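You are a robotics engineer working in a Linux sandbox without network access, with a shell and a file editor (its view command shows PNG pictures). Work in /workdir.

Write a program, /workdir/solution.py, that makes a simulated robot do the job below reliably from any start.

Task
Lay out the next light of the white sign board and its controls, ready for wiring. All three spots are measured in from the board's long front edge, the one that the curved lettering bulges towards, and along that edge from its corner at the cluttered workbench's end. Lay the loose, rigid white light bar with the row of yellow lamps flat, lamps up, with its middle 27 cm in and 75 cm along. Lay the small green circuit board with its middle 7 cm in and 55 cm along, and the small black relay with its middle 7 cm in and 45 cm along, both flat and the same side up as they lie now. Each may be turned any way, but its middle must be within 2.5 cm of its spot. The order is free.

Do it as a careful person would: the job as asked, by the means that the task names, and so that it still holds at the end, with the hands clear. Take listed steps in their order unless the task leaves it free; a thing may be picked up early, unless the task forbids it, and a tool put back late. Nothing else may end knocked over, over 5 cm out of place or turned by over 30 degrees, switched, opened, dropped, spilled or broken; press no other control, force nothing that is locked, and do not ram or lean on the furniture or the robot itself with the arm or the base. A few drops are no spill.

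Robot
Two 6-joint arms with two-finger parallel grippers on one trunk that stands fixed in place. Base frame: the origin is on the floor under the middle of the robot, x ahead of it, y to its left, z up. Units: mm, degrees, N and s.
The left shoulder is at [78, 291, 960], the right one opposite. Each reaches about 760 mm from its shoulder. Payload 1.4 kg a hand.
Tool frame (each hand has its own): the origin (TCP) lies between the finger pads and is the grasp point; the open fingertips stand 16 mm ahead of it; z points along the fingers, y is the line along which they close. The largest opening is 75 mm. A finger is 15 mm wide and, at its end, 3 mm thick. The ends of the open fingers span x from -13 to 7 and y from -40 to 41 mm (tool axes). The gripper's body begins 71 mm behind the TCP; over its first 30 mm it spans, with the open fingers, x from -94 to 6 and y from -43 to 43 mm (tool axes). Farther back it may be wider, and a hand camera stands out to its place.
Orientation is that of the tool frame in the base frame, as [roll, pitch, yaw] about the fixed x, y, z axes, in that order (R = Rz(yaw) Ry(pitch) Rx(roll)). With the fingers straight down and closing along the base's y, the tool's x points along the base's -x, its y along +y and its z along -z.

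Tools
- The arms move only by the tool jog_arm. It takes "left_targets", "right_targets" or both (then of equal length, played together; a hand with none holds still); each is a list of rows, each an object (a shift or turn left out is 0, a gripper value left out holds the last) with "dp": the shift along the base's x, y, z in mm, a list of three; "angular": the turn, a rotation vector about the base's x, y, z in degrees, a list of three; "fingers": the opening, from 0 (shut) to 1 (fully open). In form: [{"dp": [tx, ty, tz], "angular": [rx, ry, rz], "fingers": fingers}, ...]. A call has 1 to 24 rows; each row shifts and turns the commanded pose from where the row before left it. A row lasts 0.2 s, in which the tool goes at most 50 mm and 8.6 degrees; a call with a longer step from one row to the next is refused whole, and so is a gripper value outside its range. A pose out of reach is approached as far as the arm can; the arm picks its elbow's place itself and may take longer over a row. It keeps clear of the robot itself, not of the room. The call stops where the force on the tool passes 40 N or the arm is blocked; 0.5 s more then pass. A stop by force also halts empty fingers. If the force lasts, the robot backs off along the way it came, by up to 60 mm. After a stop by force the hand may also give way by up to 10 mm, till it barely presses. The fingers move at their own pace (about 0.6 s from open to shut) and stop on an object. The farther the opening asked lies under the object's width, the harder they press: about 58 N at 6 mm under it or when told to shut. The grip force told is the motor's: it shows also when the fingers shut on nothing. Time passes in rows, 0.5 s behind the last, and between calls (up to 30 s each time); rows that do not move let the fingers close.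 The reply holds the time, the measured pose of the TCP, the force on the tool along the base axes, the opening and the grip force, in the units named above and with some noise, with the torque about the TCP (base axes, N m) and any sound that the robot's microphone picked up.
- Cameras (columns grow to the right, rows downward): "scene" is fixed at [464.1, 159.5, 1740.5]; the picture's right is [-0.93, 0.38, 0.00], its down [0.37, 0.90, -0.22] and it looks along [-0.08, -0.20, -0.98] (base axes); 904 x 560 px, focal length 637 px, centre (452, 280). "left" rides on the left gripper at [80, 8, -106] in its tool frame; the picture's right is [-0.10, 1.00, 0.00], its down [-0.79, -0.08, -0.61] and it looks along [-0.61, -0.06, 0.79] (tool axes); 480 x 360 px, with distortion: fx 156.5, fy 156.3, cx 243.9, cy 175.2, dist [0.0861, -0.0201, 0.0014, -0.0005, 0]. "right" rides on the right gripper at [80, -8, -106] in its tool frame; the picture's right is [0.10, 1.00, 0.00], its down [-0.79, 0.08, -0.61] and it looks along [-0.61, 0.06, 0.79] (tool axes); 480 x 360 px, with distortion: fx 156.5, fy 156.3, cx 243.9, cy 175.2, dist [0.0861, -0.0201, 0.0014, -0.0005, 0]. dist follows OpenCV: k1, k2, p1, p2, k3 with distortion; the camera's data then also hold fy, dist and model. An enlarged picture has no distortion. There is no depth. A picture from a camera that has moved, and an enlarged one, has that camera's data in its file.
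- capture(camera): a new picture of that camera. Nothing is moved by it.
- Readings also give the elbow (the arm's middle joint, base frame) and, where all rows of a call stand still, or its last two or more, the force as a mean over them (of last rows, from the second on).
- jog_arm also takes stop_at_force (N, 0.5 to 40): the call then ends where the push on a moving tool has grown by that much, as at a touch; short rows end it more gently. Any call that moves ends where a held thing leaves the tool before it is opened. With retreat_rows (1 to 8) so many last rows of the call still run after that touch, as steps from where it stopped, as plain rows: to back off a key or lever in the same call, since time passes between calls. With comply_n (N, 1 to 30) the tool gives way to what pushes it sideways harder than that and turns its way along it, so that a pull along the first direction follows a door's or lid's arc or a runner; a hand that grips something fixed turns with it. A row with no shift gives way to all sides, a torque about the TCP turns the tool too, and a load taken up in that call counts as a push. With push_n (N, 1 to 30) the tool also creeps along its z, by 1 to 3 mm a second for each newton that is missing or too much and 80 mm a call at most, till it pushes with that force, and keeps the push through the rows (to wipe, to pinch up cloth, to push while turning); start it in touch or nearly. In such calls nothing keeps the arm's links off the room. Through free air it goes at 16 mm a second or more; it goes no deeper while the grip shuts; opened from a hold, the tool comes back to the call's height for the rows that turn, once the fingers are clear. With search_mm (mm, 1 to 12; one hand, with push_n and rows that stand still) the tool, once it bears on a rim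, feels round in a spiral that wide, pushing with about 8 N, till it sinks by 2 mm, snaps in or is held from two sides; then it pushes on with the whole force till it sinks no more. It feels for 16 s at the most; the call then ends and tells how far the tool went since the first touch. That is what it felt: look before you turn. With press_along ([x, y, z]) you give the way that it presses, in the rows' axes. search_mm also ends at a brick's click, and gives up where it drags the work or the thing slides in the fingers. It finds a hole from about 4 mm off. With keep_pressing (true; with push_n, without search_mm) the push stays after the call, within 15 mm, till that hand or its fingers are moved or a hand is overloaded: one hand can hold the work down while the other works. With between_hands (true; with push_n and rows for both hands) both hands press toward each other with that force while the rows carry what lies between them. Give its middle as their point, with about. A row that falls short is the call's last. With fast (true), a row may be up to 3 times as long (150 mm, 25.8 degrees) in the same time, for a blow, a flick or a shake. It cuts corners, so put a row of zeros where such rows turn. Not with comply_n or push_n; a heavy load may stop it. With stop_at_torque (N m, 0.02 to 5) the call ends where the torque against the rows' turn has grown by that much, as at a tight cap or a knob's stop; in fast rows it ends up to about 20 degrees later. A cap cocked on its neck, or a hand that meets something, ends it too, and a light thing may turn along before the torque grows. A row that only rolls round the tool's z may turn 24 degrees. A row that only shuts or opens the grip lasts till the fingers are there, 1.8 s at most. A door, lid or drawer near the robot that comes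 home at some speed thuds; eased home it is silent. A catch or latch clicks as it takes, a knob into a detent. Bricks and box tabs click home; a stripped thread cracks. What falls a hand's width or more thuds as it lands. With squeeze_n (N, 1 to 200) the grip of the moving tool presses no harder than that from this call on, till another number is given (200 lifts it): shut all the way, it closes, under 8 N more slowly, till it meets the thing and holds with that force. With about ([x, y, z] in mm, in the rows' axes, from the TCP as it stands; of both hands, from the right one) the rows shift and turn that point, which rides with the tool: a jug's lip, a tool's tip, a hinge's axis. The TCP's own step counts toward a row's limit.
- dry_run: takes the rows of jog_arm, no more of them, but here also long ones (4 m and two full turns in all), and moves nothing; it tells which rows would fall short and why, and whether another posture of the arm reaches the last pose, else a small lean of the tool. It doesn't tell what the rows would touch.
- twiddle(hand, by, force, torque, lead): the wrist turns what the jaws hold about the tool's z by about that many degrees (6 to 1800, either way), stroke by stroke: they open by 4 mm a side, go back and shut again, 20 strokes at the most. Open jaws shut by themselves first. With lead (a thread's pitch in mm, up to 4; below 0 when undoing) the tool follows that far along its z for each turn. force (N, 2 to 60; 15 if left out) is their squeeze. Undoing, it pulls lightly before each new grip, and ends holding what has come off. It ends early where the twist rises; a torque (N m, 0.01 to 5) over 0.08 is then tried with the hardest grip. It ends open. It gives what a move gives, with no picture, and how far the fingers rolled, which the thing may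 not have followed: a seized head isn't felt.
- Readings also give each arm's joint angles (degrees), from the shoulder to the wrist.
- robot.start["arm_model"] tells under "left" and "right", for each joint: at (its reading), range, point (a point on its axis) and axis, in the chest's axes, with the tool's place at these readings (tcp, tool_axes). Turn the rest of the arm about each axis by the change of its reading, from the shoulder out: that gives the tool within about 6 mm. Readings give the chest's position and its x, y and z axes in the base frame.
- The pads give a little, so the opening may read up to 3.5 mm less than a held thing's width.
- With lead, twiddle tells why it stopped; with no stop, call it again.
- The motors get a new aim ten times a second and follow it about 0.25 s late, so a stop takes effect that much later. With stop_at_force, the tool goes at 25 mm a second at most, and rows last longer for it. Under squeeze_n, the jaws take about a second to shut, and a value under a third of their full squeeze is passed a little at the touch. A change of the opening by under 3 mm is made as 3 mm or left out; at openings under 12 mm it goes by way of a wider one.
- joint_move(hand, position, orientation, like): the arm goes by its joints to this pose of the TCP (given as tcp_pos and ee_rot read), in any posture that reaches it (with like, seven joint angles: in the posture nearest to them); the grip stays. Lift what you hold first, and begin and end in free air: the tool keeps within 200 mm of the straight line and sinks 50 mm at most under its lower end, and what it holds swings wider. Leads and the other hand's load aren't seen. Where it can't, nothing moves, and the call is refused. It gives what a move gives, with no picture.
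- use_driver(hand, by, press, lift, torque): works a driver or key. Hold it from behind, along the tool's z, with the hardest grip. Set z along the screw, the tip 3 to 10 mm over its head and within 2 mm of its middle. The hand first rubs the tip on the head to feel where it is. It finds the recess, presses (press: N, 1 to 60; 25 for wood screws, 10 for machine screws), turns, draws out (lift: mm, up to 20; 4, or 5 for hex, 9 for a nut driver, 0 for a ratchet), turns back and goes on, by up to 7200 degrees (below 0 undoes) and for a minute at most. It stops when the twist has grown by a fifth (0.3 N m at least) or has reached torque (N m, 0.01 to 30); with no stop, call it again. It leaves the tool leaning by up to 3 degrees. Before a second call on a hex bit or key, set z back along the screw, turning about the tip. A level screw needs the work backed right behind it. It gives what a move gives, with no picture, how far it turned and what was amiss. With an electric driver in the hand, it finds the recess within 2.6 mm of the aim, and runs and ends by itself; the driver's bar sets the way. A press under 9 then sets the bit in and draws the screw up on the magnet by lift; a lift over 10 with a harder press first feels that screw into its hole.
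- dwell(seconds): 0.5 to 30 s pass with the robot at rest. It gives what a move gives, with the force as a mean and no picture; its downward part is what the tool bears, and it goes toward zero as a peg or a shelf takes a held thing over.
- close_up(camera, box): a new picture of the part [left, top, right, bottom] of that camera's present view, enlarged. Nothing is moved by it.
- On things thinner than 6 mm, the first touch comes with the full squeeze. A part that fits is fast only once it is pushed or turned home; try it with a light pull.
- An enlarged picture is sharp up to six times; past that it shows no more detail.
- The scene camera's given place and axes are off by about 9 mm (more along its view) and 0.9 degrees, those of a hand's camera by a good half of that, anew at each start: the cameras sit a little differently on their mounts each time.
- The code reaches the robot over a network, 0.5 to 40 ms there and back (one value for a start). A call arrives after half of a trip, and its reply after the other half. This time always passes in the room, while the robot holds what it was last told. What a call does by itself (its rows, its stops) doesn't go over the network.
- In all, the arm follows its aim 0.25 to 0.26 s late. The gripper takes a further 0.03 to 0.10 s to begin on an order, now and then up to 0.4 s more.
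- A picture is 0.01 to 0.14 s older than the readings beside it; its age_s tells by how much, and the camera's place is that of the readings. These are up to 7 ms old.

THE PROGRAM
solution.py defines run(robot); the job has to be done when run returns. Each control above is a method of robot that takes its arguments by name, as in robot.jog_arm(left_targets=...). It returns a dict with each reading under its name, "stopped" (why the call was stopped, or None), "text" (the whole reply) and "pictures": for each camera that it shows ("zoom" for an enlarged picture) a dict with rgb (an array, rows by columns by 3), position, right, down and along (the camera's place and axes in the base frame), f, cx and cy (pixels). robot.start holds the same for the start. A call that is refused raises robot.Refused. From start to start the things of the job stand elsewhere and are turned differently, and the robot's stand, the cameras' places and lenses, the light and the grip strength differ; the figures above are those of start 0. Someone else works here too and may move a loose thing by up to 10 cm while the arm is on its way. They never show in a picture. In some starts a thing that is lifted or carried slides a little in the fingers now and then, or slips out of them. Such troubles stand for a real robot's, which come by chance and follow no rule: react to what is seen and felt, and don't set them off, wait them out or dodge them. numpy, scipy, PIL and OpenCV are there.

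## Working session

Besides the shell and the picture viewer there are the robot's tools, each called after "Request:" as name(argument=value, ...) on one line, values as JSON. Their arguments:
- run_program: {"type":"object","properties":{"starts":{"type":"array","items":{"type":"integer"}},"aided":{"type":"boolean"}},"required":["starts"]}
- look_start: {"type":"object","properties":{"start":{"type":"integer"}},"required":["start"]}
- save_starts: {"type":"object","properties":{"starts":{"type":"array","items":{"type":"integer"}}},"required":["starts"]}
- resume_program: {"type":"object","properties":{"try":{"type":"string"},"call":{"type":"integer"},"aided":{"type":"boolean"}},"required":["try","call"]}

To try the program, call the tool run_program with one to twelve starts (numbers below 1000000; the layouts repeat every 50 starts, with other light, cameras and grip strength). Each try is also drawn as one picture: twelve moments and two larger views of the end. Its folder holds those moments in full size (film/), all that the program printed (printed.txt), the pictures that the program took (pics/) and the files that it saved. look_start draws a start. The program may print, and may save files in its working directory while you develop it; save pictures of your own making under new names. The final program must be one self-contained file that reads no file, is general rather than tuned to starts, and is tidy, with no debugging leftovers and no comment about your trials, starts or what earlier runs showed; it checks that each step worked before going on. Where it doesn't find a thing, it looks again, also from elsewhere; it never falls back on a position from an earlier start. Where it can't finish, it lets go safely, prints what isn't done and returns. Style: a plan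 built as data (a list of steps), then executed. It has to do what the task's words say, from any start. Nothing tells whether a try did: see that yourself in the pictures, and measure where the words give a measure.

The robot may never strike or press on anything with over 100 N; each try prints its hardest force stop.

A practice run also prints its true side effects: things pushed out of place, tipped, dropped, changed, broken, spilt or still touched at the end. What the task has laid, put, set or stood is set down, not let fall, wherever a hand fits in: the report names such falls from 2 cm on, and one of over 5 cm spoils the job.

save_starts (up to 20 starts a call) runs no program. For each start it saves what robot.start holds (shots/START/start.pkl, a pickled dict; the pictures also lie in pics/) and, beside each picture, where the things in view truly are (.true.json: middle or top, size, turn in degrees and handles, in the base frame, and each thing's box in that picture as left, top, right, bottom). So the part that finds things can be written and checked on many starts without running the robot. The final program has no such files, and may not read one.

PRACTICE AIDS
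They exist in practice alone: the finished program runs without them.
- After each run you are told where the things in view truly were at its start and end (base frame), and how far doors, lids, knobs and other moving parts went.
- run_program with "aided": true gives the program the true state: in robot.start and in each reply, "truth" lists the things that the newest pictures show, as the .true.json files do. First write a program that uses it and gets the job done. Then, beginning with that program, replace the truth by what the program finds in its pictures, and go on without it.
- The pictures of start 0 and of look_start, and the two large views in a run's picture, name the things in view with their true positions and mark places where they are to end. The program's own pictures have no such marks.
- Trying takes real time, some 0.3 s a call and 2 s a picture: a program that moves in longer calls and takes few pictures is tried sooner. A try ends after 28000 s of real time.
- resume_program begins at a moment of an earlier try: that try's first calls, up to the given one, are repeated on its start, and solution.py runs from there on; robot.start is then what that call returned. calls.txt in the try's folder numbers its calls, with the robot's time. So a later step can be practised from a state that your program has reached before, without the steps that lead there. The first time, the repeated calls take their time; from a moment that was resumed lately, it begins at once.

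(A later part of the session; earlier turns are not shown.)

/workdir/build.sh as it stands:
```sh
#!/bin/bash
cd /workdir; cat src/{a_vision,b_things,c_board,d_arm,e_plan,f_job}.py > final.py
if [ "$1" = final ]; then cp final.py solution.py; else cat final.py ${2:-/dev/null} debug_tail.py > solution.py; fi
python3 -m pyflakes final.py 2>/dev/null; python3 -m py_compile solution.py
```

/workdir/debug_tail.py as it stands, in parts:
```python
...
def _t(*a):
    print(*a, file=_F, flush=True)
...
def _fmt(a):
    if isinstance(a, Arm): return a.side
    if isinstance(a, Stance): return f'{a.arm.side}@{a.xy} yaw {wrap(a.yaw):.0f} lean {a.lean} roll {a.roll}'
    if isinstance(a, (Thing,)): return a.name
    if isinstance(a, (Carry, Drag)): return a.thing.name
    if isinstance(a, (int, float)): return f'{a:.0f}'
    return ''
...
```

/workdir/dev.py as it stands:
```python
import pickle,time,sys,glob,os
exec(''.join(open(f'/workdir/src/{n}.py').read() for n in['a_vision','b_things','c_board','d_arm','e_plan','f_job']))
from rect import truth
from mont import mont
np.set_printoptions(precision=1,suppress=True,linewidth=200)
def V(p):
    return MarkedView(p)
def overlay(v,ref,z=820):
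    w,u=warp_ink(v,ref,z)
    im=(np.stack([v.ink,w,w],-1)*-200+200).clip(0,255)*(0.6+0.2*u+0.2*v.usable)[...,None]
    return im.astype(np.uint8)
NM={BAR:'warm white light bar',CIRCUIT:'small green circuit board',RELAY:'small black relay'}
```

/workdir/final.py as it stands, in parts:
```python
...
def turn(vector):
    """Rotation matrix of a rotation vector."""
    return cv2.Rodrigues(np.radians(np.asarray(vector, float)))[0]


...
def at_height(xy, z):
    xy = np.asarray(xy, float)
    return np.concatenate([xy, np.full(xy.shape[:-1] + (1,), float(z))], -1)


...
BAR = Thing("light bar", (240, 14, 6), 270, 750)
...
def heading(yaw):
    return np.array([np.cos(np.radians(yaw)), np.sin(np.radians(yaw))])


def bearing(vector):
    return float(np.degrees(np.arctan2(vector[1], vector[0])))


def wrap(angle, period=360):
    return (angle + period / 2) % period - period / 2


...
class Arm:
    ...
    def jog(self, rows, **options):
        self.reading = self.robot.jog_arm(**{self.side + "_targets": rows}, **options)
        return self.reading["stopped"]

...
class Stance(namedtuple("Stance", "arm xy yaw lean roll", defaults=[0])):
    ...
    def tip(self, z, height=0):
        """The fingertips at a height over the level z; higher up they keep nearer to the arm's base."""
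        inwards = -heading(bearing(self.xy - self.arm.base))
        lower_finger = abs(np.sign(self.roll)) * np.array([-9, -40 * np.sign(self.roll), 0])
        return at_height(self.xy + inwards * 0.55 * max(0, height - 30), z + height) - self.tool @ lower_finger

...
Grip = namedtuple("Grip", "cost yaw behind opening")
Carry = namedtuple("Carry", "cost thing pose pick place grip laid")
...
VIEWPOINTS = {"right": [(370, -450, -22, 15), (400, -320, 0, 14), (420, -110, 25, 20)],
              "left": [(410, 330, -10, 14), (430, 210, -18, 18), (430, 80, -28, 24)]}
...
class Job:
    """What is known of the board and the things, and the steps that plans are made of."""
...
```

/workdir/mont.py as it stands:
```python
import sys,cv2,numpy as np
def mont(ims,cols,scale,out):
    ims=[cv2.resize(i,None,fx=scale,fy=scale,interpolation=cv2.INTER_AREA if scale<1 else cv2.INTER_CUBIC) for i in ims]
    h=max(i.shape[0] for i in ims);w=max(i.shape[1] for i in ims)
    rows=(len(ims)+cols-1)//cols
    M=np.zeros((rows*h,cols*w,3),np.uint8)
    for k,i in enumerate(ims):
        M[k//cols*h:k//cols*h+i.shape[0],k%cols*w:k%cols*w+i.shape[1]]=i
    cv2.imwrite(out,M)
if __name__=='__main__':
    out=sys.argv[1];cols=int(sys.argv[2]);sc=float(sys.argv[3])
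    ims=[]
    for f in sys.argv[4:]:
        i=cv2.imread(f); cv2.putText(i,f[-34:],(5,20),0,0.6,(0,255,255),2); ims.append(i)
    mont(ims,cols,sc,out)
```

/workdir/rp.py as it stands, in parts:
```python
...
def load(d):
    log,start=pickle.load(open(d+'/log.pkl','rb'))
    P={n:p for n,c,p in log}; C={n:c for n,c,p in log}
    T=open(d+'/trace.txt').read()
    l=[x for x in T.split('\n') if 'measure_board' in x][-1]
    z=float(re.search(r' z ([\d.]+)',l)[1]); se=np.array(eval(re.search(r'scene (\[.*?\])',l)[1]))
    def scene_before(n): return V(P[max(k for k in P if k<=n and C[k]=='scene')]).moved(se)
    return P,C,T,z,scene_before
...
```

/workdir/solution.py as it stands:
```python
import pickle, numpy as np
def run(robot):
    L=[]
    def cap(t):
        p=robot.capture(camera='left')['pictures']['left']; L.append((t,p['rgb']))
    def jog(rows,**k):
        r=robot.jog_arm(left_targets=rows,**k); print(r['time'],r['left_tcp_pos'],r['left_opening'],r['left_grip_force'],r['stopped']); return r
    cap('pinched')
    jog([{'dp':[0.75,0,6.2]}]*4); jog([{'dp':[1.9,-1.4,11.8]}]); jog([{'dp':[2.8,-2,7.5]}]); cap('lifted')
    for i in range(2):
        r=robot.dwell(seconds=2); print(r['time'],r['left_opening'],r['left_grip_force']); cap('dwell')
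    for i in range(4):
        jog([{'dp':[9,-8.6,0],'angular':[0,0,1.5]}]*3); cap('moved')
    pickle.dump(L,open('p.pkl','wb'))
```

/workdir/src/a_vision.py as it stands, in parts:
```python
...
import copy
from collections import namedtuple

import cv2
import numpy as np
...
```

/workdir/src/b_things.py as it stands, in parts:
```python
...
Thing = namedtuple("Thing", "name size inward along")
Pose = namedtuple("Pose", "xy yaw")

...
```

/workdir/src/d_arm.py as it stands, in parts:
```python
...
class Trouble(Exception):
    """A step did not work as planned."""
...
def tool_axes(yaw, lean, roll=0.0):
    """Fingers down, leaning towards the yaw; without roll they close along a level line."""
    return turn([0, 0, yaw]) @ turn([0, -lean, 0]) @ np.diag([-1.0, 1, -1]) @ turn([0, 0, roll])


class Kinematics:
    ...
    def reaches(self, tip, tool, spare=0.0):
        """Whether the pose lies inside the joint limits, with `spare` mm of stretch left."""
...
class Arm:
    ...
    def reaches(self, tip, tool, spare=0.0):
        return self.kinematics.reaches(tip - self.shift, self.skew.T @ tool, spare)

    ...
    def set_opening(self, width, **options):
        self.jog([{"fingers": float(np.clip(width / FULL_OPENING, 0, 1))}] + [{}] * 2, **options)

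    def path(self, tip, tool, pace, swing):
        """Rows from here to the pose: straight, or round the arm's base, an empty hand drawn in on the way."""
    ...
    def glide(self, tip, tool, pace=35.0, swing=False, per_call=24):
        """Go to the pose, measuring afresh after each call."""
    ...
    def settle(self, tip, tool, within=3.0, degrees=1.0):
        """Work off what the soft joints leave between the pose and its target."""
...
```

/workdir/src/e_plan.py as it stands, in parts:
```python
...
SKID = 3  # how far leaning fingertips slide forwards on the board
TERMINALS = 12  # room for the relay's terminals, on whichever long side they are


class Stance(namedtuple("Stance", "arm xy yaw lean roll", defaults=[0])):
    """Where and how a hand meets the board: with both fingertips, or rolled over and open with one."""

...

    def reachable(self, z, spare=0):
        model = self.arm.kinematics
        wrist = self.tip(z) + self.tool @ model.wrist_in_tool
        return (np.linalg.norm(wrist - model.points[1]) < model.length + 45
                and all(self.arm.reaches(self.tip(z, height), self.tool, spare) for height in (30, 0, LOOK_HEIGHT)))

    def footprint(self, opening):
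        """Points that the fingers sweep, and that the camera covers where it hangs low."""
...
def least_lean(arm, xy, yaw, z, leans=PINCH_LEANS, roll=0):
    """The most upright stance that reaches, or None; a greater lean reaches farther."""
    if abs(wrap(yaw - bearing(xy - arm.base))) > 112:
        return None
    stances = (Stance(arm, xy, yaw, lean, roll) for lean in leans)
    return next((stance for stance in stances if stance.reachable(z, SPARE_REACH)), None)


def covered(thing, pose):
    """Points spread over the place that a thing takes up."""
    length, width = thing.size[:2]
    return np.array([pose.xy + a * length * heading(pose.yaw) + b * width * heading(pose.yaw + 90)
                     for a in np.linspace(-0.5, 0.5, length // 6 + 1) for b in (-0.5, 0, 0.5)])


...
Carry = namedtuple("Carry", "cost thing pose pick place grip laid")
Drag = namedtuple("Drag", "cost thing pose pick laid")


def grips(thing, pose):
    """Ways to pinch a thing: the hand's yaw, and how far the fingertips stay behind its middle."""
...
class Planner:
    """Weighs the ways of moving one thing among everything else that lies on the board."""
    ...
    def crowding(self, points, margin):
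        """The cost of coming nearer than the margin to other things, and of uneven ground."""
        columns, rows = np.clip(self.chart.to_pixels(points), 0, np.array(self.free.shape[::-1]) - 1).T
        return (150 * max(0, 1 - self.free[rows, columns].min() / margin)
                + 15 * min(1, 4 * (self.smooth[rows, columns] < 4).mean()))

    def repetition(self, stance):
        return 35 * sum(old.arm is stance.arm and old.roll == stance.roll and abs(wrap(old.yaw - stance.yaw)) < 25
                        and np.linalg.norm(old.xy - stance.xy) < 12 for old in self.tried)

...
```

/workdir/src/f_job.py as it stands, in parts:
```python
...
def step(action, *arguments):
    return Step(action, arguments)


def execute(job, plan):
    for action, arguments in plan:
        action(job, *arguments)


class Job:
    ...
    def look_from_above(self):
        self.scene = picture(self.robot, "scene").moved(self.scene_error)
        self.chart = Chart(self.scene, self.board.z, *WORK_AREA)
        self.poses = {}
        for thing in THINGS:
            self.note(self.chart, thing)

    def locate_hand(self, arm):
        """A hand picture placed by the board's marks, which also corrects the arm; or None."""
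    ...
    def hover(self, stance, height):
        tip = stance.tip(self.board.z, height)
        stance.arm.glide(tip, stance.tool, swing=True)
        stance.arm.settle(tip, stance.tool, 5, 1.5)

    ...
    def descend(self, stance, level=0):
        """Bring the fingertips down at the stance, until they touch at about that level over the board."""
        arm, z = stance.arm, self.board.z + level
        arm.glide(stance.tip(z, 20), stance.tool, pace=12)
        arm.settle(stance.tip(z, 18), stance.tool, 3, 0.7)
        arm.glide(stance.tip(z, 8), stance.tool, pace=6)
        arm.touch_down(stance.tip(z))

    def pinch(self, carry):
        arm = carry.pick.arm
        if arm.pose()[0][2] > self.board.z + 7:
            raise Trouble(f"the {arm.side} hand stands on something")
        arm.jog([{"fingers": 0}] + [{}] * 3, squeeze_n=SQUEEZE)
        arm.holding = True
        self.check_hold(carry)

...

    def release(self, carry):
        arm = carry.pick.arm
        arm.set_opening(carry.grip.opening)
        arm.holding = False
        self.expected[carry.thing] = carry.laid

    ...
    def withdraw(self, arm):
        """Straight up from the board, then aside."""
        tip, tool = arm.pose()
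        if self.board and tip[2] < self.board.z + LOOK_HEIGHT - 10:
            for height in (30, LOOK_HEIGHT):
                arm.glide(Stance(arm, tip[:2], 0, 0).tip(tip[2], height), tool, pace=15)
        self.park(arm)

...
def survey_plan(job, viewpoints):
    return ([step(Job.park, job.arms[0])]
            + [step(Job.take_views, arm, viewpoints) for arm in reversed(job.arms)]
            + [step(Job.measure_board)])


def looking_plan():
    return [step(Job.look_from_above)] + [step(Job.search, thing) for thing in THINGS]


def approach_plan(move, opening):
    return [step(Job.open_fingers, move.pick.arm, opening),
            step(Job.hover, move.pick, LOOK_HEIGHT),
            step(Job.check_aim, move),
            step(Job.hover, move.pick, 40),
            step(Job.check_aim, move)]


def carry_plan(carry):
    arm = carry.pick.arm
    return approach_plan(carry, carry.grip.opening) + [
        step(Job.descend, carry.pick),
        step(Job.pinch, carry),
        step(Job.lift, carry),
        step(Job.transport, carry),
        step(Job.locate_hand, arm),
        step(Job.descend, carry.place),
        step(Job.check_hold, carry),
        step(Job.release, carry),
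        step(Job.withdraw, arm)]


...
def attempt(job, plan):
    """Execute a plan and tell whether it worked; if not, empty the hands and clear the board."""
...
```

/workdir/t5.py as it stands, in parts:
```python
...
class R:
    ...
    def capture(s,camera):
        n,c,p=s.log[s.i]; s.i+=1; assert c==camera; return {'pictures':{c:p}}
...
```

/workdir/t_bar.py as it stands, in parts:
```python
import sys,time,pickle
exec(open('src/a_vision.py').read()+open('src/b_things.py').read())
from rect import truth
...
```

View /workdir/my/a.png

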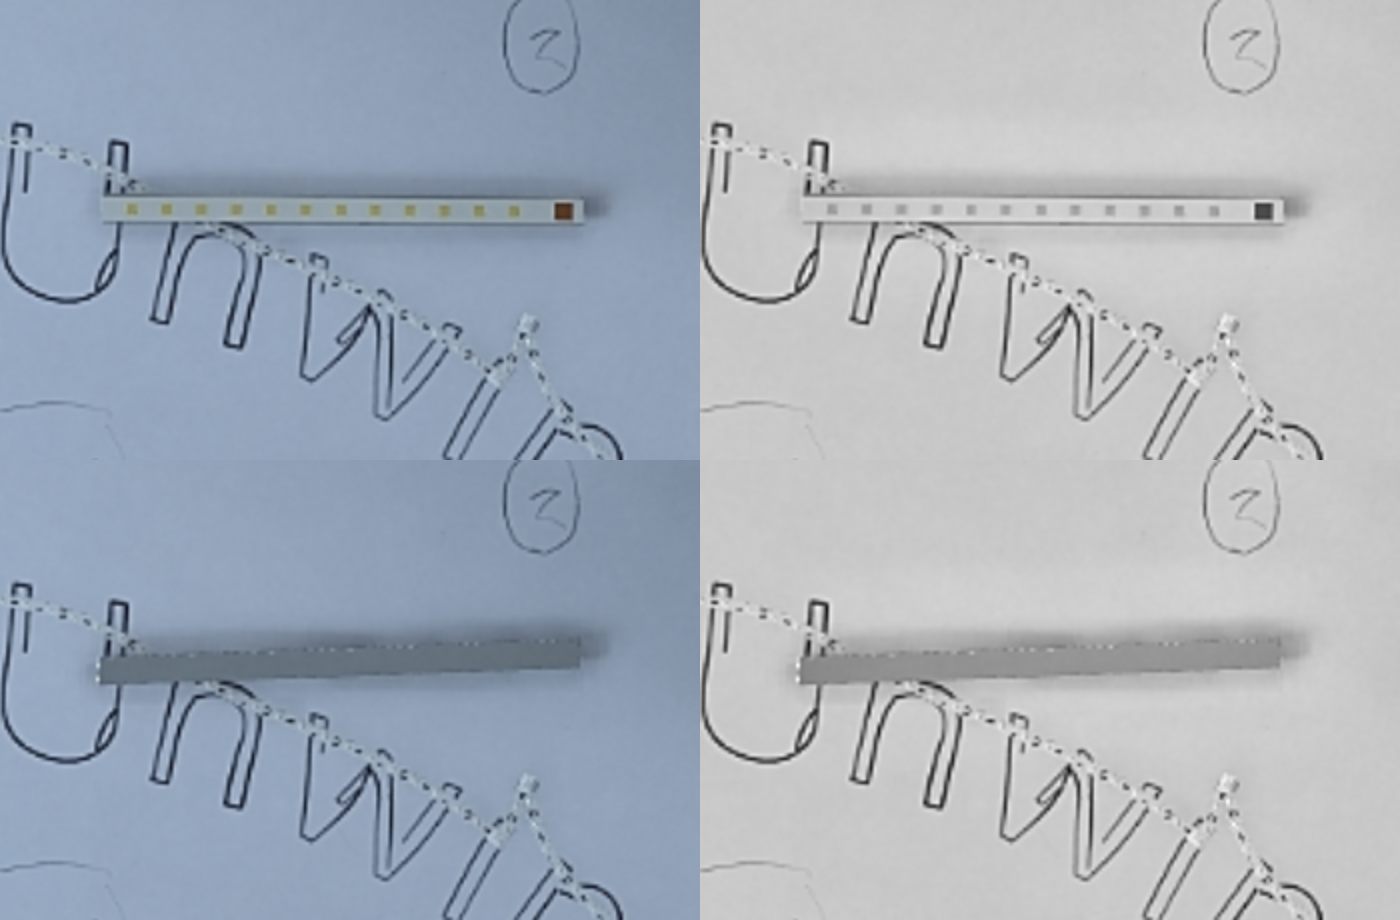

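```bash
cd /workdir && cat > probe3.py <<'EOF'


def run(robot):
    job = Job(robot)
    attempt(job, survey_plan(job, VIEWPOINTS))
    job.look_from_above()
    pose, z = job.poses[BAR], job.board.z
    opts = []
    for arm in job.arms:
        for half in (0, 180):
            yaw = pose.yaw + half
            s = least_lean(arm, pose.xy - 103 * heading(yaw), yaw, z)
            if s: opts.append(s)
    print([(s.arm.side, s.xy, wrap(s.yaw), s.lean) for s in opts])
    pick = min(opts, key=lambda s: s.lean + 0.1 * abs(wrap(s.yaw - bearing(s.xy - s.arm.base))))
    arm = pick.arm
    def show(tag):
        r = robot.capture(camera='scene')
        t = r['truth']
        t = t if isinstance(t, list) else t.get('things', t)
        b = [x for x in t if 'light bar' in str(x)] if isinstance(t, list) else t
        print(tag, 'tip', np.round(arm.pose()[0] - [0, 0, z], 1), 'op', arm.opening, arm.reading[arm.side + '_grip_force'], str(b)[:330])
    carry = Carry(0, BAR, pose, pick, pick, Grip(0, pick.yaw, 103, 34), pose)
    execute(job, approach_plan(carry, 34))
    for squeeze in (20, 8, 4, 2):
        job.descend(pick)
        arm.jog([{"fingers": 0}] + [{}] * 8, squeeze_n=squeeze)
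        arm.holding = True
        show(f'pinched {squeeze}')
        for ang in (8, 20):
            a = np.radians(ang)
            print(arm.jog(arm.path(at_height(pick.xy + 223 * (1 - np.cos(a)) * heading(pick.yaw), z + 223 * np.sin(a)), pick.tool, 10, False)))
            show(f'  up {ang}')
        job.descend(pick)
        show('  down')
        arm.set_opening(34); arm.holding = False
        arm.glide(pick.tip(z, 25), pick.tool, pace=10)
    job.withdraw(arm)
EOF
./build.sh debug probe3.py
```

```text
(no output)
```

Request:
run_program(starts=[31], aided=true)

```text
start 31: the program crashed; ended at 98 s after 71 calls; force stops 0; side effects: led bar was dropped, not set down; warm white light bar was let fall 5 cm into its place; picture: runs/016_start31/film.png
truly, at the start (base frame, mm): small green circuit board middle [524.0, 114.0, 824.0], turned 34.0 degrees; sign board top [690.0, 0.0, 820.0], turned -90.0 degrees; small black relay middle [620.0, -121.0, 824.0], turned -22.0 degrees; warm white light bar middle [437.0, 251.0, 824.0], turned -90.0 degrees; curled blue liner scrap middle [455.0, -319.0, 834.0], its own corners [[488.0, -392.0, 837.0], [485.0, -289.0, 829.0], [489.0, -287.0, 827.0], [488.0, -387.0, 837.0]], 66% lying open; self-adhesive light strip middle [583.0, -290.0, 829.0], its own corners [[552.0, -295.0, 821.0], [931.0, -155.0, 823.0], [931.0, -155.0, 829.0], [550.0, -300.0, 821.0]], 98% lying open; blue backing liner middle [585.0, -290.0, 829.0], its own corners [[512.0, -279.0, 826.0], [930.0, -154.0, 823.0], [930.0, -154.0, 829.0], [511.0, -283.0, 822.0]], 99% lying open
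truly, at the end (base frame, mm): small green circuit board middle [524.0, 114.0, 824.0], turned 34.0 degrees; sign board top [690.0, 0.0, 820.0], turned -90.0 degrees; small black relay middle [620.0, -121.0, 824.0], turned -22.0 degrees; warm white light bar middle [451.0, 246.0, 824.0], turned -91.0 degrees; curled blue liner scrap middle [455.0, -319.0, 834.0], its own corners [[488.0, -392.0, 837.0], [485.0, -289.0, 829.0], [489.0, -287.0, 827.0], [488.0, -387.0, 837.0]], 66% lying open; black smartphone middle [743.0, 127.0, 825.0], turned -134.0 degrees; self-adhesive light strip middle [583.0, -290.0, 829.0], its own corners [[552.0, -295.0, 821.0], [931.0, -155.0, 823.0], [931.0, -155.0, 829.0], [550.0, -300.0, 821.0]], 98% lying open; blue backing liner middle [585.0, -290.0, 829.0], its own corners [[512.0, -279.0, 826.0], [930.0, -154.0, 823.0], [930.0, -154.0, 829.0], [511.0, -283.0, 822.0]], 99% lying open
[('left', array([434.1, 147.8]), 89.6422401723895, 10), ('left', array([435.4, 353.8]), -90.3577598276105, 10), ('right', array([434.1, 147.8]), 89.6422401723895, 40)]
pinched 20 tip [435.9 354.2   2. ] op 13.0 17.6 [{'name': 'warm white light bar', 'centre': [438.0, 251.0, 824.0], 'size': [240.0, 14.0, 6.0], 'yaw': -91.0, 'tilt': 1, 'foot_top_z': [820.0, 828.0]}]
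None
  up 8 tip [428.1 351.7   8.7] op 13.0 18.1 [{'name': 'warm white light bar', 'centre': [431.0, 250.0, 829.0], 'size': [240.0, 14.0, 6.0], 'yaw': -90.0, 'tilt': 1, 'foot_top_z': [825.0, 834.0]}]
None
  up 20 tip [436.3 344.8  75. ] op 13.0 17.4 [{'name': 'warm white light bar', 'centre': [438.0, 244.0, 895.0], 'size': [240.0, 14.0, 6.0], 'yaw': -90.0, 'tilt': 0, 'foot_top_z': [892.0, 898.0]}]
  down tip [437.  354.6   2.2] op 13.0 18.4 [{'name': 'warm white light bar', 'centre': [438.0, 252.0, 824.0], 'size': [240.0, 14.0, 6.0], 'yaw': -91.0, 'tilt': 1, 'foot_top_z': [820.0, 828.0]}]
pinched 8 tip [431.  353.9   2. ] op 13.5 8.3 [{'name': 'warm white light bar', 'centre': [436.0, 251.0, 824.0], 'size': [240.0, 14.0, 6.0], 'yaw': -89.0, 'tilt': 1, 'foot_top_z': [820.0, 828.0]}]
None
  up 8 tip [435.8 353.1  15.6] op 13.5 7.6 [{'name': 'warm white light bar', 'centre': [439.0, 252.0, 836.0], 'size': [240.0, 14.0, 6.0], 'yaw': -90.0, 'tilt': 1, 'foot_top_z': [833.0, 839.0]}]
None
  up 20 tip [435.2 341.8  70.2] op 12.0 0.0 [{'name': 'warm white light bar', 'centre': [446.0, 246.0, 828.0], 'size': [240.0, 14.0, 6.0], 'yaw': -91.0, 'tilt': 125, 'foot_top_z': [819.0, 836.0]}]
Traceback (most recent call last):
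  File "solution.py", line 1381, in run
    try: _run(_Rec(robot))
         ~~~~^^^^^^^^^^^^^
  File "solution.py", line 1314, in run
    job.descend(pick)
    ~~~~~~~~~~~^^^^^^
  File "solution.py", line 1121, in descend
    arm.glide(stance.tip(z, 20), stance.tool, pace=12)
    ~~~~~~~~~^^^^^^^^^^^^^^^^^^^^^^^^^^^^^^^^^^^^^^^^^
  File "solution.py", line 743, in glide
    self.move(rows[:per_call])
    ~~~~~~~~~^^^^^^^^^^^^^^^^^
  File "solution.py", line 713, in move
    raise Trouble(f"the {self.side} arm {stopped}")
<run_path>.Trouble: the left arm stopped in row 1 (left hand): the held thing left the tool; the commanded pose is now the measured one
```

```bash
cd /workdir && ls runs | tail -3 && tail -22 runs/016_start31/trace.txt | cut -c1-170 && python3 - <<'EOF'
import pickle
log,start=pickle.load(open('/workdir/runs/014_start31/log.pkl','rb'))
m=start['arm_model']['left']
for k in m: print(k,m[k])
EOF
```

```text
014_start35
015_start31
016_start31
      . 48 left 3 [ -0.2   1.  -12.2] [440.5, 349.0, 842.4] [178.1, 8.6, 86.2] 13.0 [-3.9, -1.5, 0.1]
      . 49 left 1 [ 0.1 -0.3 -4. ] [441.7, 349.3, 839.8] [177.9, 8.6, 86.3] 13.0 [-1.7, -1.5, 1.5]
      . 50 left 1 [-0.5 -0.4 -4. ] [442.3, 349.3, 838.2] [177.8, 8.6, 86.2] 13.0 [4.5, -0.1, 4.9]
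      . 51 left 1 [-0.8 -0.4 -4. ] [442.3, 349.2, 838.0] [177.7, 8.6, 86.2] 13.0 [2.2, -0.7, 5.4]
      . 53 left 3 [0 0 0] [434.3, 349.0, 838.4] [179.5, 8.6, 86.6] 33.8 [2.4, -2.1, 6.3]
      . 54 left 3 [ 6.4 -0.6 22.4] [439.2, 348.8, 843.6] [178.5, 8.8, 86.5] 34.1 [-0.9, -0.6, -2.9]
      . 55 left 2 [ 1.5 -0.4 12.2] [444.2, 348.4, 856.1] [177.6, 8.6, 86.2] 34.1 [0.1, 0.6, -1.6]
      . 56 left 1 [-2.8 -0.  -1.9] [444.7, 348.7, 857.8] [177.1, 8.5, 86.5] 34.1 [7.1, 0.8, -0.8]
      . 57 left 1 [-3.2 -0.3 -3.2] [438.8, 346.9, 854.1] [178.0, 8.6, 86.4] 34.1 [-2.4, 0.7, -1.6]
      . 58 left 2 [  1.9   1.5 -10.3] [444.4, 348.6, 851.8] [176.8, 8.4, 86.4] 34.1 [-0.1, 0.6, 2.0]
      . 59 left 1 [-2.  -0.1 -4. ] [442.8, 347.9, 848.1] [176.9, 8.5, 86.4] 34.1 [0.4, -0.3, 1.9]
      . 60 left 1 [-1.2  0.2 -4. ] [440.7, 348.1, 844.0] [176.9, 8.5, 86.4] 34.1 [-0.9, 0.7, 0.8]
      . 61 left 1 [-0.1  0.1 -4. ] [441.0, 347.8, 840.2] [176.9, 8.4, 86.4] 34.1 [1.1, -0.3, 2.2]
      . 62 left 1 [-0.3  0.3 -4. ] [440.7, 348.3, 838.7] [176.9, 8.4, 86.4] 34.1 [1.0, 0.3, 3.0]
      . 63 left 1 [-0.1  0.  -4. ] [440.7, 348.3, 838.3] [176.9, 8.4, 86.4] 34.1 [0.7, -0.3, 5.9]
      . 64 left 1 [-0.1  0.  -4. ] [440.6, 348.5, 837.9] [176.9, 8.4, 86.4] 34.1 [1.5, 0.9, 7.7]
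      . 65 left 9 [0 0 0] [436.3, 348.4, 837.7] [177.6, 8.3, 87.0] 13.5 [-3.7, -1.3, 6.7]
      . 67 left 3 [ 4.4 -2.2 29.1] [441.1, 347.6, 851.4] [177.9, 8.4, 86.4] 13.5 [-4.9, 0.7, -2.0]
      . 69 left 7 [ -0.4 -12.7  60.6] [440.8, 336.3, 906.0] [178.8, 8.5, 86.1] 12.0 [-4.4, 0.4, -2.6]
      ! 71 stopped in row 1 (left hand): the held thing left the tool; the commanded pose is now the measured one []
      . 71 left 5 [ -0.1  12.1 -50.2] [443.4, 337.5, 903.2] [178.0, 8.4, 86.1] 0.0 [1.3, -0.6, 1.6]
cpu 17.705647116
at [28.42, 10.87, 0.0, 91.38, 77.46, 89.55, 28.24]
range [[-148.0, 173.0], [-88.0, 118.0], [0.0, 0.0], [2.0, 175.0], [-88.0, 88.0], [2.0, 178.0], [-118.0, 118.0]]
point [[60.0, 300.0, -40.9], [77.6, 290.5, 0.0], [77.6, 290.5, 0.0], [121.3, 266.8, 259.3], [343.1, 146.8, 265.9], [378.2, 127.8, 192.1], [343.5, 146.3, 156.6]]
axis [[0.0, 0.0, -1.0], [0.4759, 0.8795, 0.0], [0.0, 0.0, 0.0], [0.4759, 0.8795, 0.0], [0.4759, 0.8795, 0.0], [0.8795, -0.4759, 0.0052], [-0.0008, 0.0094, 1.0]]
slides [False, False, False, False, False, False, False]
tcp [299.6, 145.2, 25.6]
tool_axes [[-1.0, 0.0032, -0.0008], [0.0032, 1.0, -0.0094], [0.0008, -0.0094, -1.0]]
```

```bash
cd /workdir && cat > t17.py <<'EOF'
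from dev import *
log,start=pickle.load(open('/workdir/runs/014_start31/log.pkl','rb'))
class R: pass
r=R(); r.start=start
arm=Arm(r,'left'); z=820
SWING=[(60,200,10),(130,270,-35),(130,270,-70),(130,205,-70),(85,180,-50),(42,140,-28),(14,90,-5),(0,40,10)]
print('rel yaw:',list(range(-112,113,16)))
for rad in range(350,640,30):
    row=''
    for rel in range(-112,113,16):
        yaw=rel-15; xy=arm.base+rad*heading(-15)
        ok=[arm.reaches(at_height(xy-d*heading(yaw),z+h),tool_axes(yaw,l)) for d,h,l in SWING+[(0,0,10)]]
        row+=' '+('OK' if all(ok) else '%d.'%ok.index(False))
    row+='   pick43 '
    for rel in range(-112,113,16):
        row+='#' if Stance(arm,arm.base+rad*heading(-15),rel-15,43).reachable(z,10) else '.'
    print(rad,row)
EOF
python3 t17.py
```

```text
rel yaw: [-112, -96, -80, -64, -48, -32, -16, 0, 16, 32, 48, 64, 80, 96, 112]
350  0. 0. 0. 0. 1. 1. 1. 1. 1. 1. 1. 0. 0. 0. 0.   pick43 ..###########..
380  0. 0. 0. 0. 0. 1. 1. 1. 1. 1. 0. 0. 0. 0. 0.   pick43 ..###########..
410  0. 0. 0. 0. 0. 0. 1. 1. 1. 0. 0. 0. 0. 0. 0.   pick43 .#############.
440  0. 0. 0. 0. 0. 0. 0. 0. 0. 0. 0. 0. 0. 0. 0.   pick43 ..###########..
470  0. 0. 0. 0. 0. 0. 0. 0. 0. 0. 0. 0. 0. 0. 0.   pick43 ..###########..
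500  0. 0. 0. 0. 0. 0. 0. 0. 0. 0. 0. 0. 0. 0. 0.   pick43 ..###########..
530  0. 0. 0. 0. 0. 0. 0. 0. 0. 0. 0. 0. 0. 0. 0.   pick43 ...#########...
560  0. 0. 0. 0. 0. 0. 0. 0. 0. 0. 0. 0. 0. 0. 0.   pick43 ....#######....
590  0. 0. 0. 0. 0. 0. 0. 0. 0. 0. 0. 0. 0. 0. 0.   pick43 ....#######....
620  0. 0. 0. 0. 0. 0. 0. 0. 0. 0. 0. 0. 0. 0. 0.   pick43 .....#####.....
```

```bash
cd /workdir && cat > t17.py <<'EOF'
from dev import *
log,start=pickle.load(open('/workdir/runs/014_start31/log.pkl','rb'))
class R: pass
r=R(); r.start=start
z=820
for side,sg in (('left',-1),('right',1)):
    arm=Arm(r,side)
    print(side, (turn([sg*90,0,0])@tool_axes(0,10))[:,2])
    for h in (100,130,160):
      for y in (0,60,120):
        row=''
        for x in (380,430,480,530,580):
            row+=' '+''.join('#' if all(arm.reaches(np.array([x,y,z+h]),turn([sg*b,0,0])@tool_axes(0,l),10) for b in (90,60,30,0)) else ('+' if arm.reaches(np.array([x,y,z+h]),turn([sg*90,0,0])@tool_axes(0,l),10) else '.') for l in range(10,50,6))
        print(h,y,row)
EOF
python3 t17.py
```

```text
left [ 0.2 -1.  -0. ]
100 0  #...... +###... +++#### ++++### ++++++#
100 60  ....... ###.... +####.. +++#### +++++##
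100 120  ....... ###.... #####.. ++##### ++++###
130 0  ###.... ++####. +++#### +++++## ++++++#
130 60  ##..... #####.. ++##### +++#### +++++##
130 120  ##..... #####.. +###### ++##### ++++###
160 0  +###### ++##### ++++### +++++## +++++++
160 60  ####### +###### +++#### ++++### ++++++#
160 120  ######. ####### +###### +++#### +++++##
right [ 0.2  1.  -0. ]
100 0  #...... +###... +++#### ++++### ++++++#
100 60  +#..... +++##.. ++++### ++++++# +++++++
100 120  ++++#.. +++++## +++++++ +++++++ +++++++
130 0  ###.... ++####. +++#### +++++## ++++++#
130 60  ++###.. ++++### +++++## ++++++# +++++++
130 120  +++++## ++++++# +++++++ +++++++ +++++++
160 0  +###### ++##### ++++### +++++## +++++++
160 60  +++#### ++++### ++++++# +++++++ +++++++
160 120  ++++++# +++++++ +++++++ +++++++ +++++++
```

```bash
cd /workdir && mkdir -p src_v3 && cp src/* src_v3/ && python3 - <<'EOF'
import re
def sub(f,a,b):
    s=open(f).read(); assert s.count(a)==1,(f,a,s.count(a)); open(f,'w').write(s.replace(a,b))
sub('src/b_things.py','Pose = namedtuple("Pose", "xy yaw")','Pose = namedtuple("Pose", "xy yaw overturned", defaults=[False])')
f='src/e_plan.py'
sub(f,'''TERMINALS = 12  # room for the relay's terminals, on whichever long side they are
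''','''TERMINALS = 12  # room for the relay's terminals, on whichever long side they are
PASSING_LEANS = range(25, 50, 3)  # with these, both hands can lie level before the robot
PASSING_X = 450, 510  # where the giving and the taking hand hold the bar
PASSING_HEIGHT = 130
''')
sub(f,'''    def reachable(self, z, spare=0):
''','''    def laid_level(self, z, beyond):
        """Fingertips and tool, raised and tipped over to point at the other arm, this far beyond the stance."""
        side = np.sign(self.arm.base[1])
        return at_height(self.xy - (0, side * beyond), z + PASSING_HEIGHT), turn([-90 * side, 0, 0]) @ self.tool

    def reachable(self, z, spare=0):
''')
sub(f,'''Drag = namedtuple("Drag", "cost thing pose pick laid")
''','''Drag = namedtuple("Drag", "cost thing pose pick laid")
Turnover = namedtuple("Turnover", Carry._fields + ("taken",))  # a carry, and the other hand's that follows it
''')
s=open(f).read()
s+='''
    def turnover(self):
        """The cheapest way to pass the bar from hand to hand, which turns it over, or None."""
        options = []
        for (giver, taker), grip, y in product(permutations(self.arms), grips(BAR, self.pose), (-40, 0, 40, 80)):
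            pick = least_lean(giver, self.pose.xy - grip.behind * heading(grip.yaw), grip.yaw, self.z, PASSING_LEANS)
            place = least_lean(taker, np.array([PASSING_X[1], y]), 0, self.z, PASSING_LEANS)
            if pick and place:
                offer = Stance(giver, np.array([PASSING_X[0], y]), 0, pick.lean)
                laid = Pose(offer.xy + (grip.behind, 0), 0)
                cost = (grip.cost + pick.lean + place.lean + self.repetition(pick)
                        + self.crowding(pick.footprint(grip.opening), 6) + self.crowding(covered(BAR, laid), 30))
                options.append(Turnover(cost, BAR, self.pose, pick, offer, grip, laid,
                                        Carry(0, BAR, laid, place, place, grip, laid)))
        return min(options, key=lambda turnover: turnover.cost, default=None)
'''
open(f,'w').write(s)
sub('src/a_vision.py','from collections import namedtuple\n','from collections import namedtuple\nfrom itertools import permutations, product\n')
f='src/f_job.py'
sub(f,'''    def pinch(self, carry):
        arm = carry.pick.arm
        if arm.pose()[0][2] > self.board.z + 7:
            raise Trouble(f"the {arm.side} hand stands on something")
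        arm.jog(''','''    def check_footing(self, arm):
        if arm.pose()[0][2] > self.board.z + 7:
            raise Trouble(f"the {arm.side} hand stands on something")

    def pinch(self, carry):
        arm = carry.pick.arm
        arm.jog(''')
sub(f,'''    def release(self, carry):
''','''    def reach_across(self, stance, beyond):
        tip, tool = stance.laid_level(self.board.z, beyond)
        stance.arm.glide(tip, tool, pace=20, swing=True)
        stance.arm.settle(tip, tool, 4, 1.5)

    def release(self, carry):
''')
sub(f,'''def carry_plan(carry):
    arm = carry.pick.arm
    return approach_plan(carry, carry.grip.opening) + [
        step(Job.descend, carry.pick),
        step(Job.pinch, carry),
        step(Job.lift, carry),
        step(Job.transport, carry),
        step(Job.locate_hand, arm),
        step(Job.descend, carry.place),
        step(Job.check_hold, carry),
        step(Job.release, carry),
        step(Job.withdraw, arm)]
''','''def lifting_plan(carry):
    return approach_plan(carry, carry.grip.opening) + [
        step(Job.descend, carry.pick),
        step(Job.check_footing, carry.pick.arm),
        step(Job.pinch, carry),
        step(Job.lift, carry)]


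def laying_plan(carry):
    return [step(Job.transport, carry),
            step(Job.locate_hand, carry.place.arm),
            step(Job.descend, carry.place),
            step(Job.check_hold, carry),
            step(Job.release, carry),
            step(Job.withdraw, carry.place.arm)]


def carry_plan(carry):
    return lifting_plan(carry) + laying_plan(carry)


def turnover_plan(given):
    taken = given.taken
    return lifting_plan(given) + [
        step(Job.transport, given),
        step(Job.locate_hand, given.place.arm),
        step(Job.reach_across, given.place, 0),
        step(Job.open_fingers, taken.pick.arm, 55),
        step(Job.reach_across, taken.pick, -40),
        step(Job.reach_across, taken.pick, 13),
        step(Job.pinch, taken),
        step(Job.release, given),
        step(Job.reach_across, given.place, -50),
        step(Job.park, given.place.arm)] + laying_plan(taken)
''')
EOF
cat > probe3.py <<'EOF'


def run(robot):
    job = Job(robot)
    attempt(job, survey_plan(job, VIEWPOINTS))
    attempt(job, looking_plan())
    t = Planner(job, BAR).turnover()
    _t('MOVE', t.cost, _fmt(t.pick), _fmt(t.place), _fmt(t.taken.place), t.grip)
    def show(job):
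        r = robot.capture(camera='scene')
        b = [x for x in r.get('truth', []) if 'light bar' in str(x)]
        _t('   TRUTH', [np.round(a.pose()[0], 1) for a in job.arms], [{k: v for k, v in x.items() if k in ('centre', 'yaw', 'tilt', 'foot_top_z')} for x in b])
    plan = []
    for s in turnover_plan(t):
        plan.append(s)
        if s.action in (Job.reach_across, Job.pinch, Job.release, Job.transport, Job.descend): plan.append(step(show))
    attempt(job, plan)
    job.look_from_above()
    for h in (80, 40):
        job.hover(t.taken.place, h); job.locate_hand(t.taken.place.arm)
    job.withdraw(t.taken.place.arm)
EOF
./build.sh debug probe3.py
```

```text
(no output)
```

Request:
run_program(starts=[20,21], aided=true)

```text
start 20: the program ran to its end; ended at 166 s after 103 calls; force stops 0; side effects: none; picture: runs/017_start20/film.png
truly, at the start (base frame, mm): small green circuit board middle [498.0, 9.0, 824.0], turned -114.0 degrees; sign board top [690.0, 0.0, 820.0], turned -90.0 degrees; small black relay middle [563.0, 15.0, 824.0], turned -32.0 degrees; warm white light bar middle [460.0, 196.0, 824.0], turned -90.0 degrees; curled blue liner scrap middle [455.0, -319.0, 834.0], its own corners [[488.0, -392.0, 837.0], [485.0, -289.0, 829.0], [489.0, -287.0, 827.0], [488.0, -387.0, 837.0]], 66% lying open; self-adhesive light strip middle [584.0, -290.0, 829.0], its own corners [[552.0, -295.0, 821.0], [931.0, -155.0, 823.0], [931.0, -155.0, 829.0], [551.0, -299.0, 821.0]], 98% lying open; blue backing liner middle [585.0, -290.0, 829.0], its own corners [[512.0, -279.0, 826.0], [930.0, -154.0, 823.0], [930.0, -154.0, 829.0], [511.0, -283.0, 822.0]], 99% lying open; black smartphone middle [743.0, 127.0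, 825.0], turned -134.0 degrees
truly, at the end (base frame, mm): small green circuit board middle [498.0, 9.0, 824.0], turned -114.0 degrees; small black relay middle [563.0, 15.0, 824.0], turned -32.0 degrees; warm white light bar middle [449.0, 80.0, 824.0], turned -1.0 degrees; curled blue liner scrap middle [455.0, -319.0, 834.0], its own corners [[488.0, -392.0, 837.0], [485.0, -289.0, 829.0], [489.0, -287.0, 827.0], [488.0, -387.0, 837.0]], 66% lying open; self-adhesive light strip middle [584.0, -290.0, 829.0], its own corners [[552.0, -295.0, 821.0], [931.0, -155.0, 823.0], [931.0, -155.0, 829.0], [551.0, -299.0, 821.0]], 98% lying open; blue backing liner middle [585.0, -290.0, 829.0], its own corners [[512.0, -279.0, 826.0], [930.0, -154.0, 823.0], [930.0, -154.0, 829.0], [511.0, -283.0, 822.0]], 99% lying open

start 21: the program ran to its end; ended at 166 s after 109 calls; force stops 0; side effects: none; picture: runs/017_start21/film.png
truly, at the start (base frame, mm): small green circuit board middle [588.0, -45.0, 824.0], turned -160.0 degrees; sign board top [740.0, -50.0, 820.0], turned -90.0 degrees; small black relay middle [527.0, -126.0, 824.0], turned 146.0 degrees; warm white light bar middle [499.0, 105.0, 824.0], turned -90.0 degrees; curled blue liner scrap middle [505.0, -369.0, 834.0], its own corners [[538.0, -442.0, 837.0], [535.0, -339.0, 829.0], [539.0, -337.0, 827.0], [538.0, -437.0, 837.0]], 66% lying open; self-adhesive light strip middle [633.0, -340.0, 829.0], its own corners [[602.0, -345.0, 821.0], [981.0, -205.0, 823.0], [981.0, -205.0, 829.0], [600.0, -350.0, 821.0]], 98% lying open; blue backing liner middle [635.0, -340.0, 829.0], its own corners [[562.0, -329.0, 826.0], [980.0, -204.0, 823.0], [980.0, -204.0,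 829.0], [561.0, -333.0, 822.0]], 99% lying open
truly, at the end (base frame, mm): small green circuit board middle [588.0, -45.0, 824.0], turned -160.0 degrees; sign board top [740.0, -50.0, 820.0], turned -90.0 degrees; small black relay middle [527.0, -126.0, 824.0], turned 146.0 degrees; warm white light bar middle [464.0, 4.0, 824.0], turned 0.0 degrees; curled blue liner scrap middle [505.0, -369.0, 834.0], its own corners [[538.0, -442.0, 837.0], [535.0, -339.0, 829.0], [539.0, -337.0, 827.0], [538.0, -437.0, 837.0]], 66% lying open
truly, parts that move: black smartphone side button slides from 0 (shut) to 1 (open) mm: -0 at the start, -0 to -0 on the way, -0 at the end
```

```bash
cd /workdir && for s in 20 21; do cat runs/017_start$s/printed.txt; grep -E 'MOVE|TRUTH|TROUBLE|reach_across|pinch|release|!' runs/017_start$s/trace.txt | sed -E 's/array//g; s/ \| err.*op/ op/' | cut -c1-200; done
```

```text
MOVE 79.35191637630662 left@[460.9 195.3] yaw -90 lean 25 roll 0 left@[450  80] yaw 0 lean 25 roll 0 right@[510  80] yaw 0 lean 37 roll 0 Grip(cost=0.0, yaw=269.9529575150359, behind=0, opening=34)
   TRUTH [([460.8, 195.2, 826.7]), ([ 233.3, -524.4,  975. ])] [{'centre': [460.0, 196.0, 824.0], 'yaw': -90.0, 'tilt': 1, 'foot_top_z': [820.0, 828.0]}]
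 42 pinch 
   TRUTH [([455.3, 196.3, 826.6]), ([ 233.3, -524.4,  975. ])] [{'centre': [453.0, 196.0, 824.0], 'yaw': -90.0, 'tilt': 1, 'foot_top_z': [820.0, 828.0]}]
   TRUTH [([452. ,  79.5, 857.9]), ([ 233.3, -524.4,  975. ])] [{'centre': [451.0, 81.0, 854.0], 'yaw': 0.0, 'tilt': 1, 'foot_top_z': [850.0, 858.0]}]
 54 reach_across left@[450  80] yaw 0 lean 25 roll 0 0 op 13.1 20.3
   TRUTH [([449.2,  79.7, 955.8]), ([ 233.3, -524.4,  975. ])] [{'centre': [455.0, 77.0, 948.0], 'yaw': -1.0, 'tilt': 92, 'foot_top_z': [940.0, 956.0]}]
 59 reach_across right@[510  80] yaw 0 lean 37 roll 0 -40 op 55.0 0.0
   TRUTH [([449.2,  79.7, 955.8]), ([510.4,  39.8, 956.1])] [{'centre': [455.0, 77.0, 947.0], 'yaw': -1.0, 'tilt': 92, 'foot_top_z': [939.0, 956.0]}]
 61 reach_across right@[510  80] yaw 0 lean 37 roll 0 13 op 55.0 0.1
   TRUTH [([449.2,  79.7, 955.8]), ([510.6,  93.5, 959.2])] [{'centre': [455.0, 77.0, 947.0], 'yaw': -1.0, 'tilt': 92, 'foot_top_z': [938.0, 956.0]}]
 63 pinch light bar | h 135.0 perr [  0.8  13.8 135. ] op 13.2 16.2
   TRUTH [([449.2,  79.7, 955.8]), ([510.8,  93.8, 960.4])] [{'centre': [455.0, 77.0, 946.0], 'yaw': -1.0, 'tilt': 92, 'foot_top_z': [936.0, 957.0]}]
 65 release 
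   TRUTH [([449.1,  80. , 954.4]), ([510.8,  93.8, 960.4])] [{'centre': [455.0, 77.0, 942.0], 'yaw': -1.0, 'tilt': 93, 'foot_top_z': [932.0, 952.0]}]
 67 reach_across left@[450  80] yaw 0 lean 25 roll 0 -50 op 34.1 0.1
   TRUTH [([450.7, 130. , 955.8]), ([510.8,  93.8, 960.4])] [{'centre': [455.0, 77.0, 941.0], 'yaw': -1.0, 'tilt': 93, 'foot_top_z': [932.0, 951.0]}]
   TRUTH [([230.8, 521.1, 971.8]), ([512.1,  80.9, 853.8])] [{'centre': [452.0, 80.0, 871.0], 'yaw': -1.0, 'tilt': 176, 'foot_top_z': [863.0, 878.0]}]
   TRUTH [([230.8, 521.1, 971.8]), ([511.5,  81.2, 828.7])] [{'centre': [449.0, 82.0, 846.0], 'yaw': 0.0, 'tilt': 178, 'foot_top_z': [841.0, 851.0]}]
 86 release light bar | h 3.7 op 33.9 0.0
   TRUTH [([230.8, 521.1, 971.8]), ([511.7,  83.9, 829. ])] [{'centre': [449.0, 80.0, 824.0], 'yaw': -1.0, 'tilt': 180, 'foot_top_z': [820.0, 828.0]}]
MOVE 66.46341463414635 left@[491.1 101.4] yaw -90 lean 25 roll 0 left@[450   0] yaw 0 lean 25 roll 0 right@[510   0] yaw 0 lean 25 roll 0 Grip(cost=0.0, yaw=269.88117015024534, behind=0, opening=34)
   TRUTH [([491.6, 100.6, 823.9]), ([ 223.8, -524.6,  969.8])] [{'centre': [499.0, 105.0, 824.0], 'yaw': -90.0, 'tilt': 1, 'foot_top_z': [820.0, 828.0]}]
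 41 pinch 
   TRUTH [([484.4, 100.9, 823.5]), ([ 223.8, -524.6,  969.8])] [{'centre': [492.0, 105.0, 824.0], 'yaw': -90.0, 'tilt': 1, 'foot_top_z': [820.0, 828.0]}]
   TRUTH [([452.1,  -0.1, 852.2]), ([ 223.8, -524.6,  969.8])] [{'centre': [460.0, 9.0, 848.0], 'yaw': -1.0, 'tilt': 2, 'foot_top_z': [845.0, 852.0]}]
 55 reach_across left@[450   0] yaw 0 lean 25 roll 0 0 op 12.9 19.1
   TRUTH [([448.6,  -0.5, 949.3]), ([ 223.8, -524.6,  969.8])] [{'centre': [472.0, -12.0, 935.0], 'yaw': 0.0, 'tilt': 91, 'foot_top_z': [925.0, 944.0]}]
 60 reach_across right@[510   0] yaw 0 lean 25 roll 0 -40 op 54.9 0.3
   TRUTH [([448.6,  -0.5, 949.3]), ([510.6, -41.1, 952.6])] [{'centre': [473.0, -11.0, 935.0], 'yaw': 0.0, 'tilt': 91, 'foot_top_z': [926.0, 945.0]}]
 62 reach_across right@[510   0] yaw 0 lean 25 roll 0 13 op 54.9 0.0
   TRUTH [([448.6,  -0.5, 949.3]), ([509.8,  12. , 954.4])] [{'centre': [473.0, -11.0, 935.0], 'yaw': 0.0, 'tilt': 91, 'foot_top_z': [926.0, 945.0]}]
 64 pinch light bar | h 126.1 perr [  0.5  12.6 126.1] op 12.6 17.3
   TRUTH [([448.6,  -0.5, 949.3]), ([510.5,  12.6, 947.9])] [{'centre': [473.0, -11.0, 940.0], 'yaw': 0.0, 'tilt': 91, 'foot_top_z': [933.0, 948.0]}]
 66 release 
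   TRUTH [([449.6,   0.1, 953.5]), ([510.5,  12.6, 947.9])] [{'centre': [473.0, -11.0, 942.0], 'yaw': 0.0, 'tilt': 91, 'foot_top_z': [933.0, 952.0]}]
 69 reach_across left@[450   0] yaw 0 lean 25 roll 0 -50 op 34.2 0.1
   TRUTH [([451.1,  49.3, 952.6]), ([510.5,  12.6, 947.9])] [{'centre': [473.0, -11.0, 942.0], 'yaw': 0.0, 'tilt': 91, 'foot_top_z': [933.0, 952.0]}]
   TRUTH [([229.9, 520.1, 969.9]), ([509.8,   2. , 848.6])] [{'centre': [466.0, 4.0, 870.0], 'yaw': 0.0, 'tilt': 178, 'foot_top_z': [863.0, 877.0]}]
   TRUTH [([229.9, 520.1, 969.9]), ([510.4,   0.1, 824.8])] [{'centre': [464.0, 3.0, 848.0], 'yaw': 0.0, 'tilt': 178, 'foot_top_z': [840.0, 855.0]}]
 88 release light bar | h 3.0 op 33.6 0.1
   TRUTH [([229.9, 520.1, 969.9]), ([510.6,   0.4, 824.7])] [{'centre': [464.0, 4.0, 824.0], 'yaw': 0.0, 'tilt': 179, 'foot_top_z': [820.0, 828.0]}]
```

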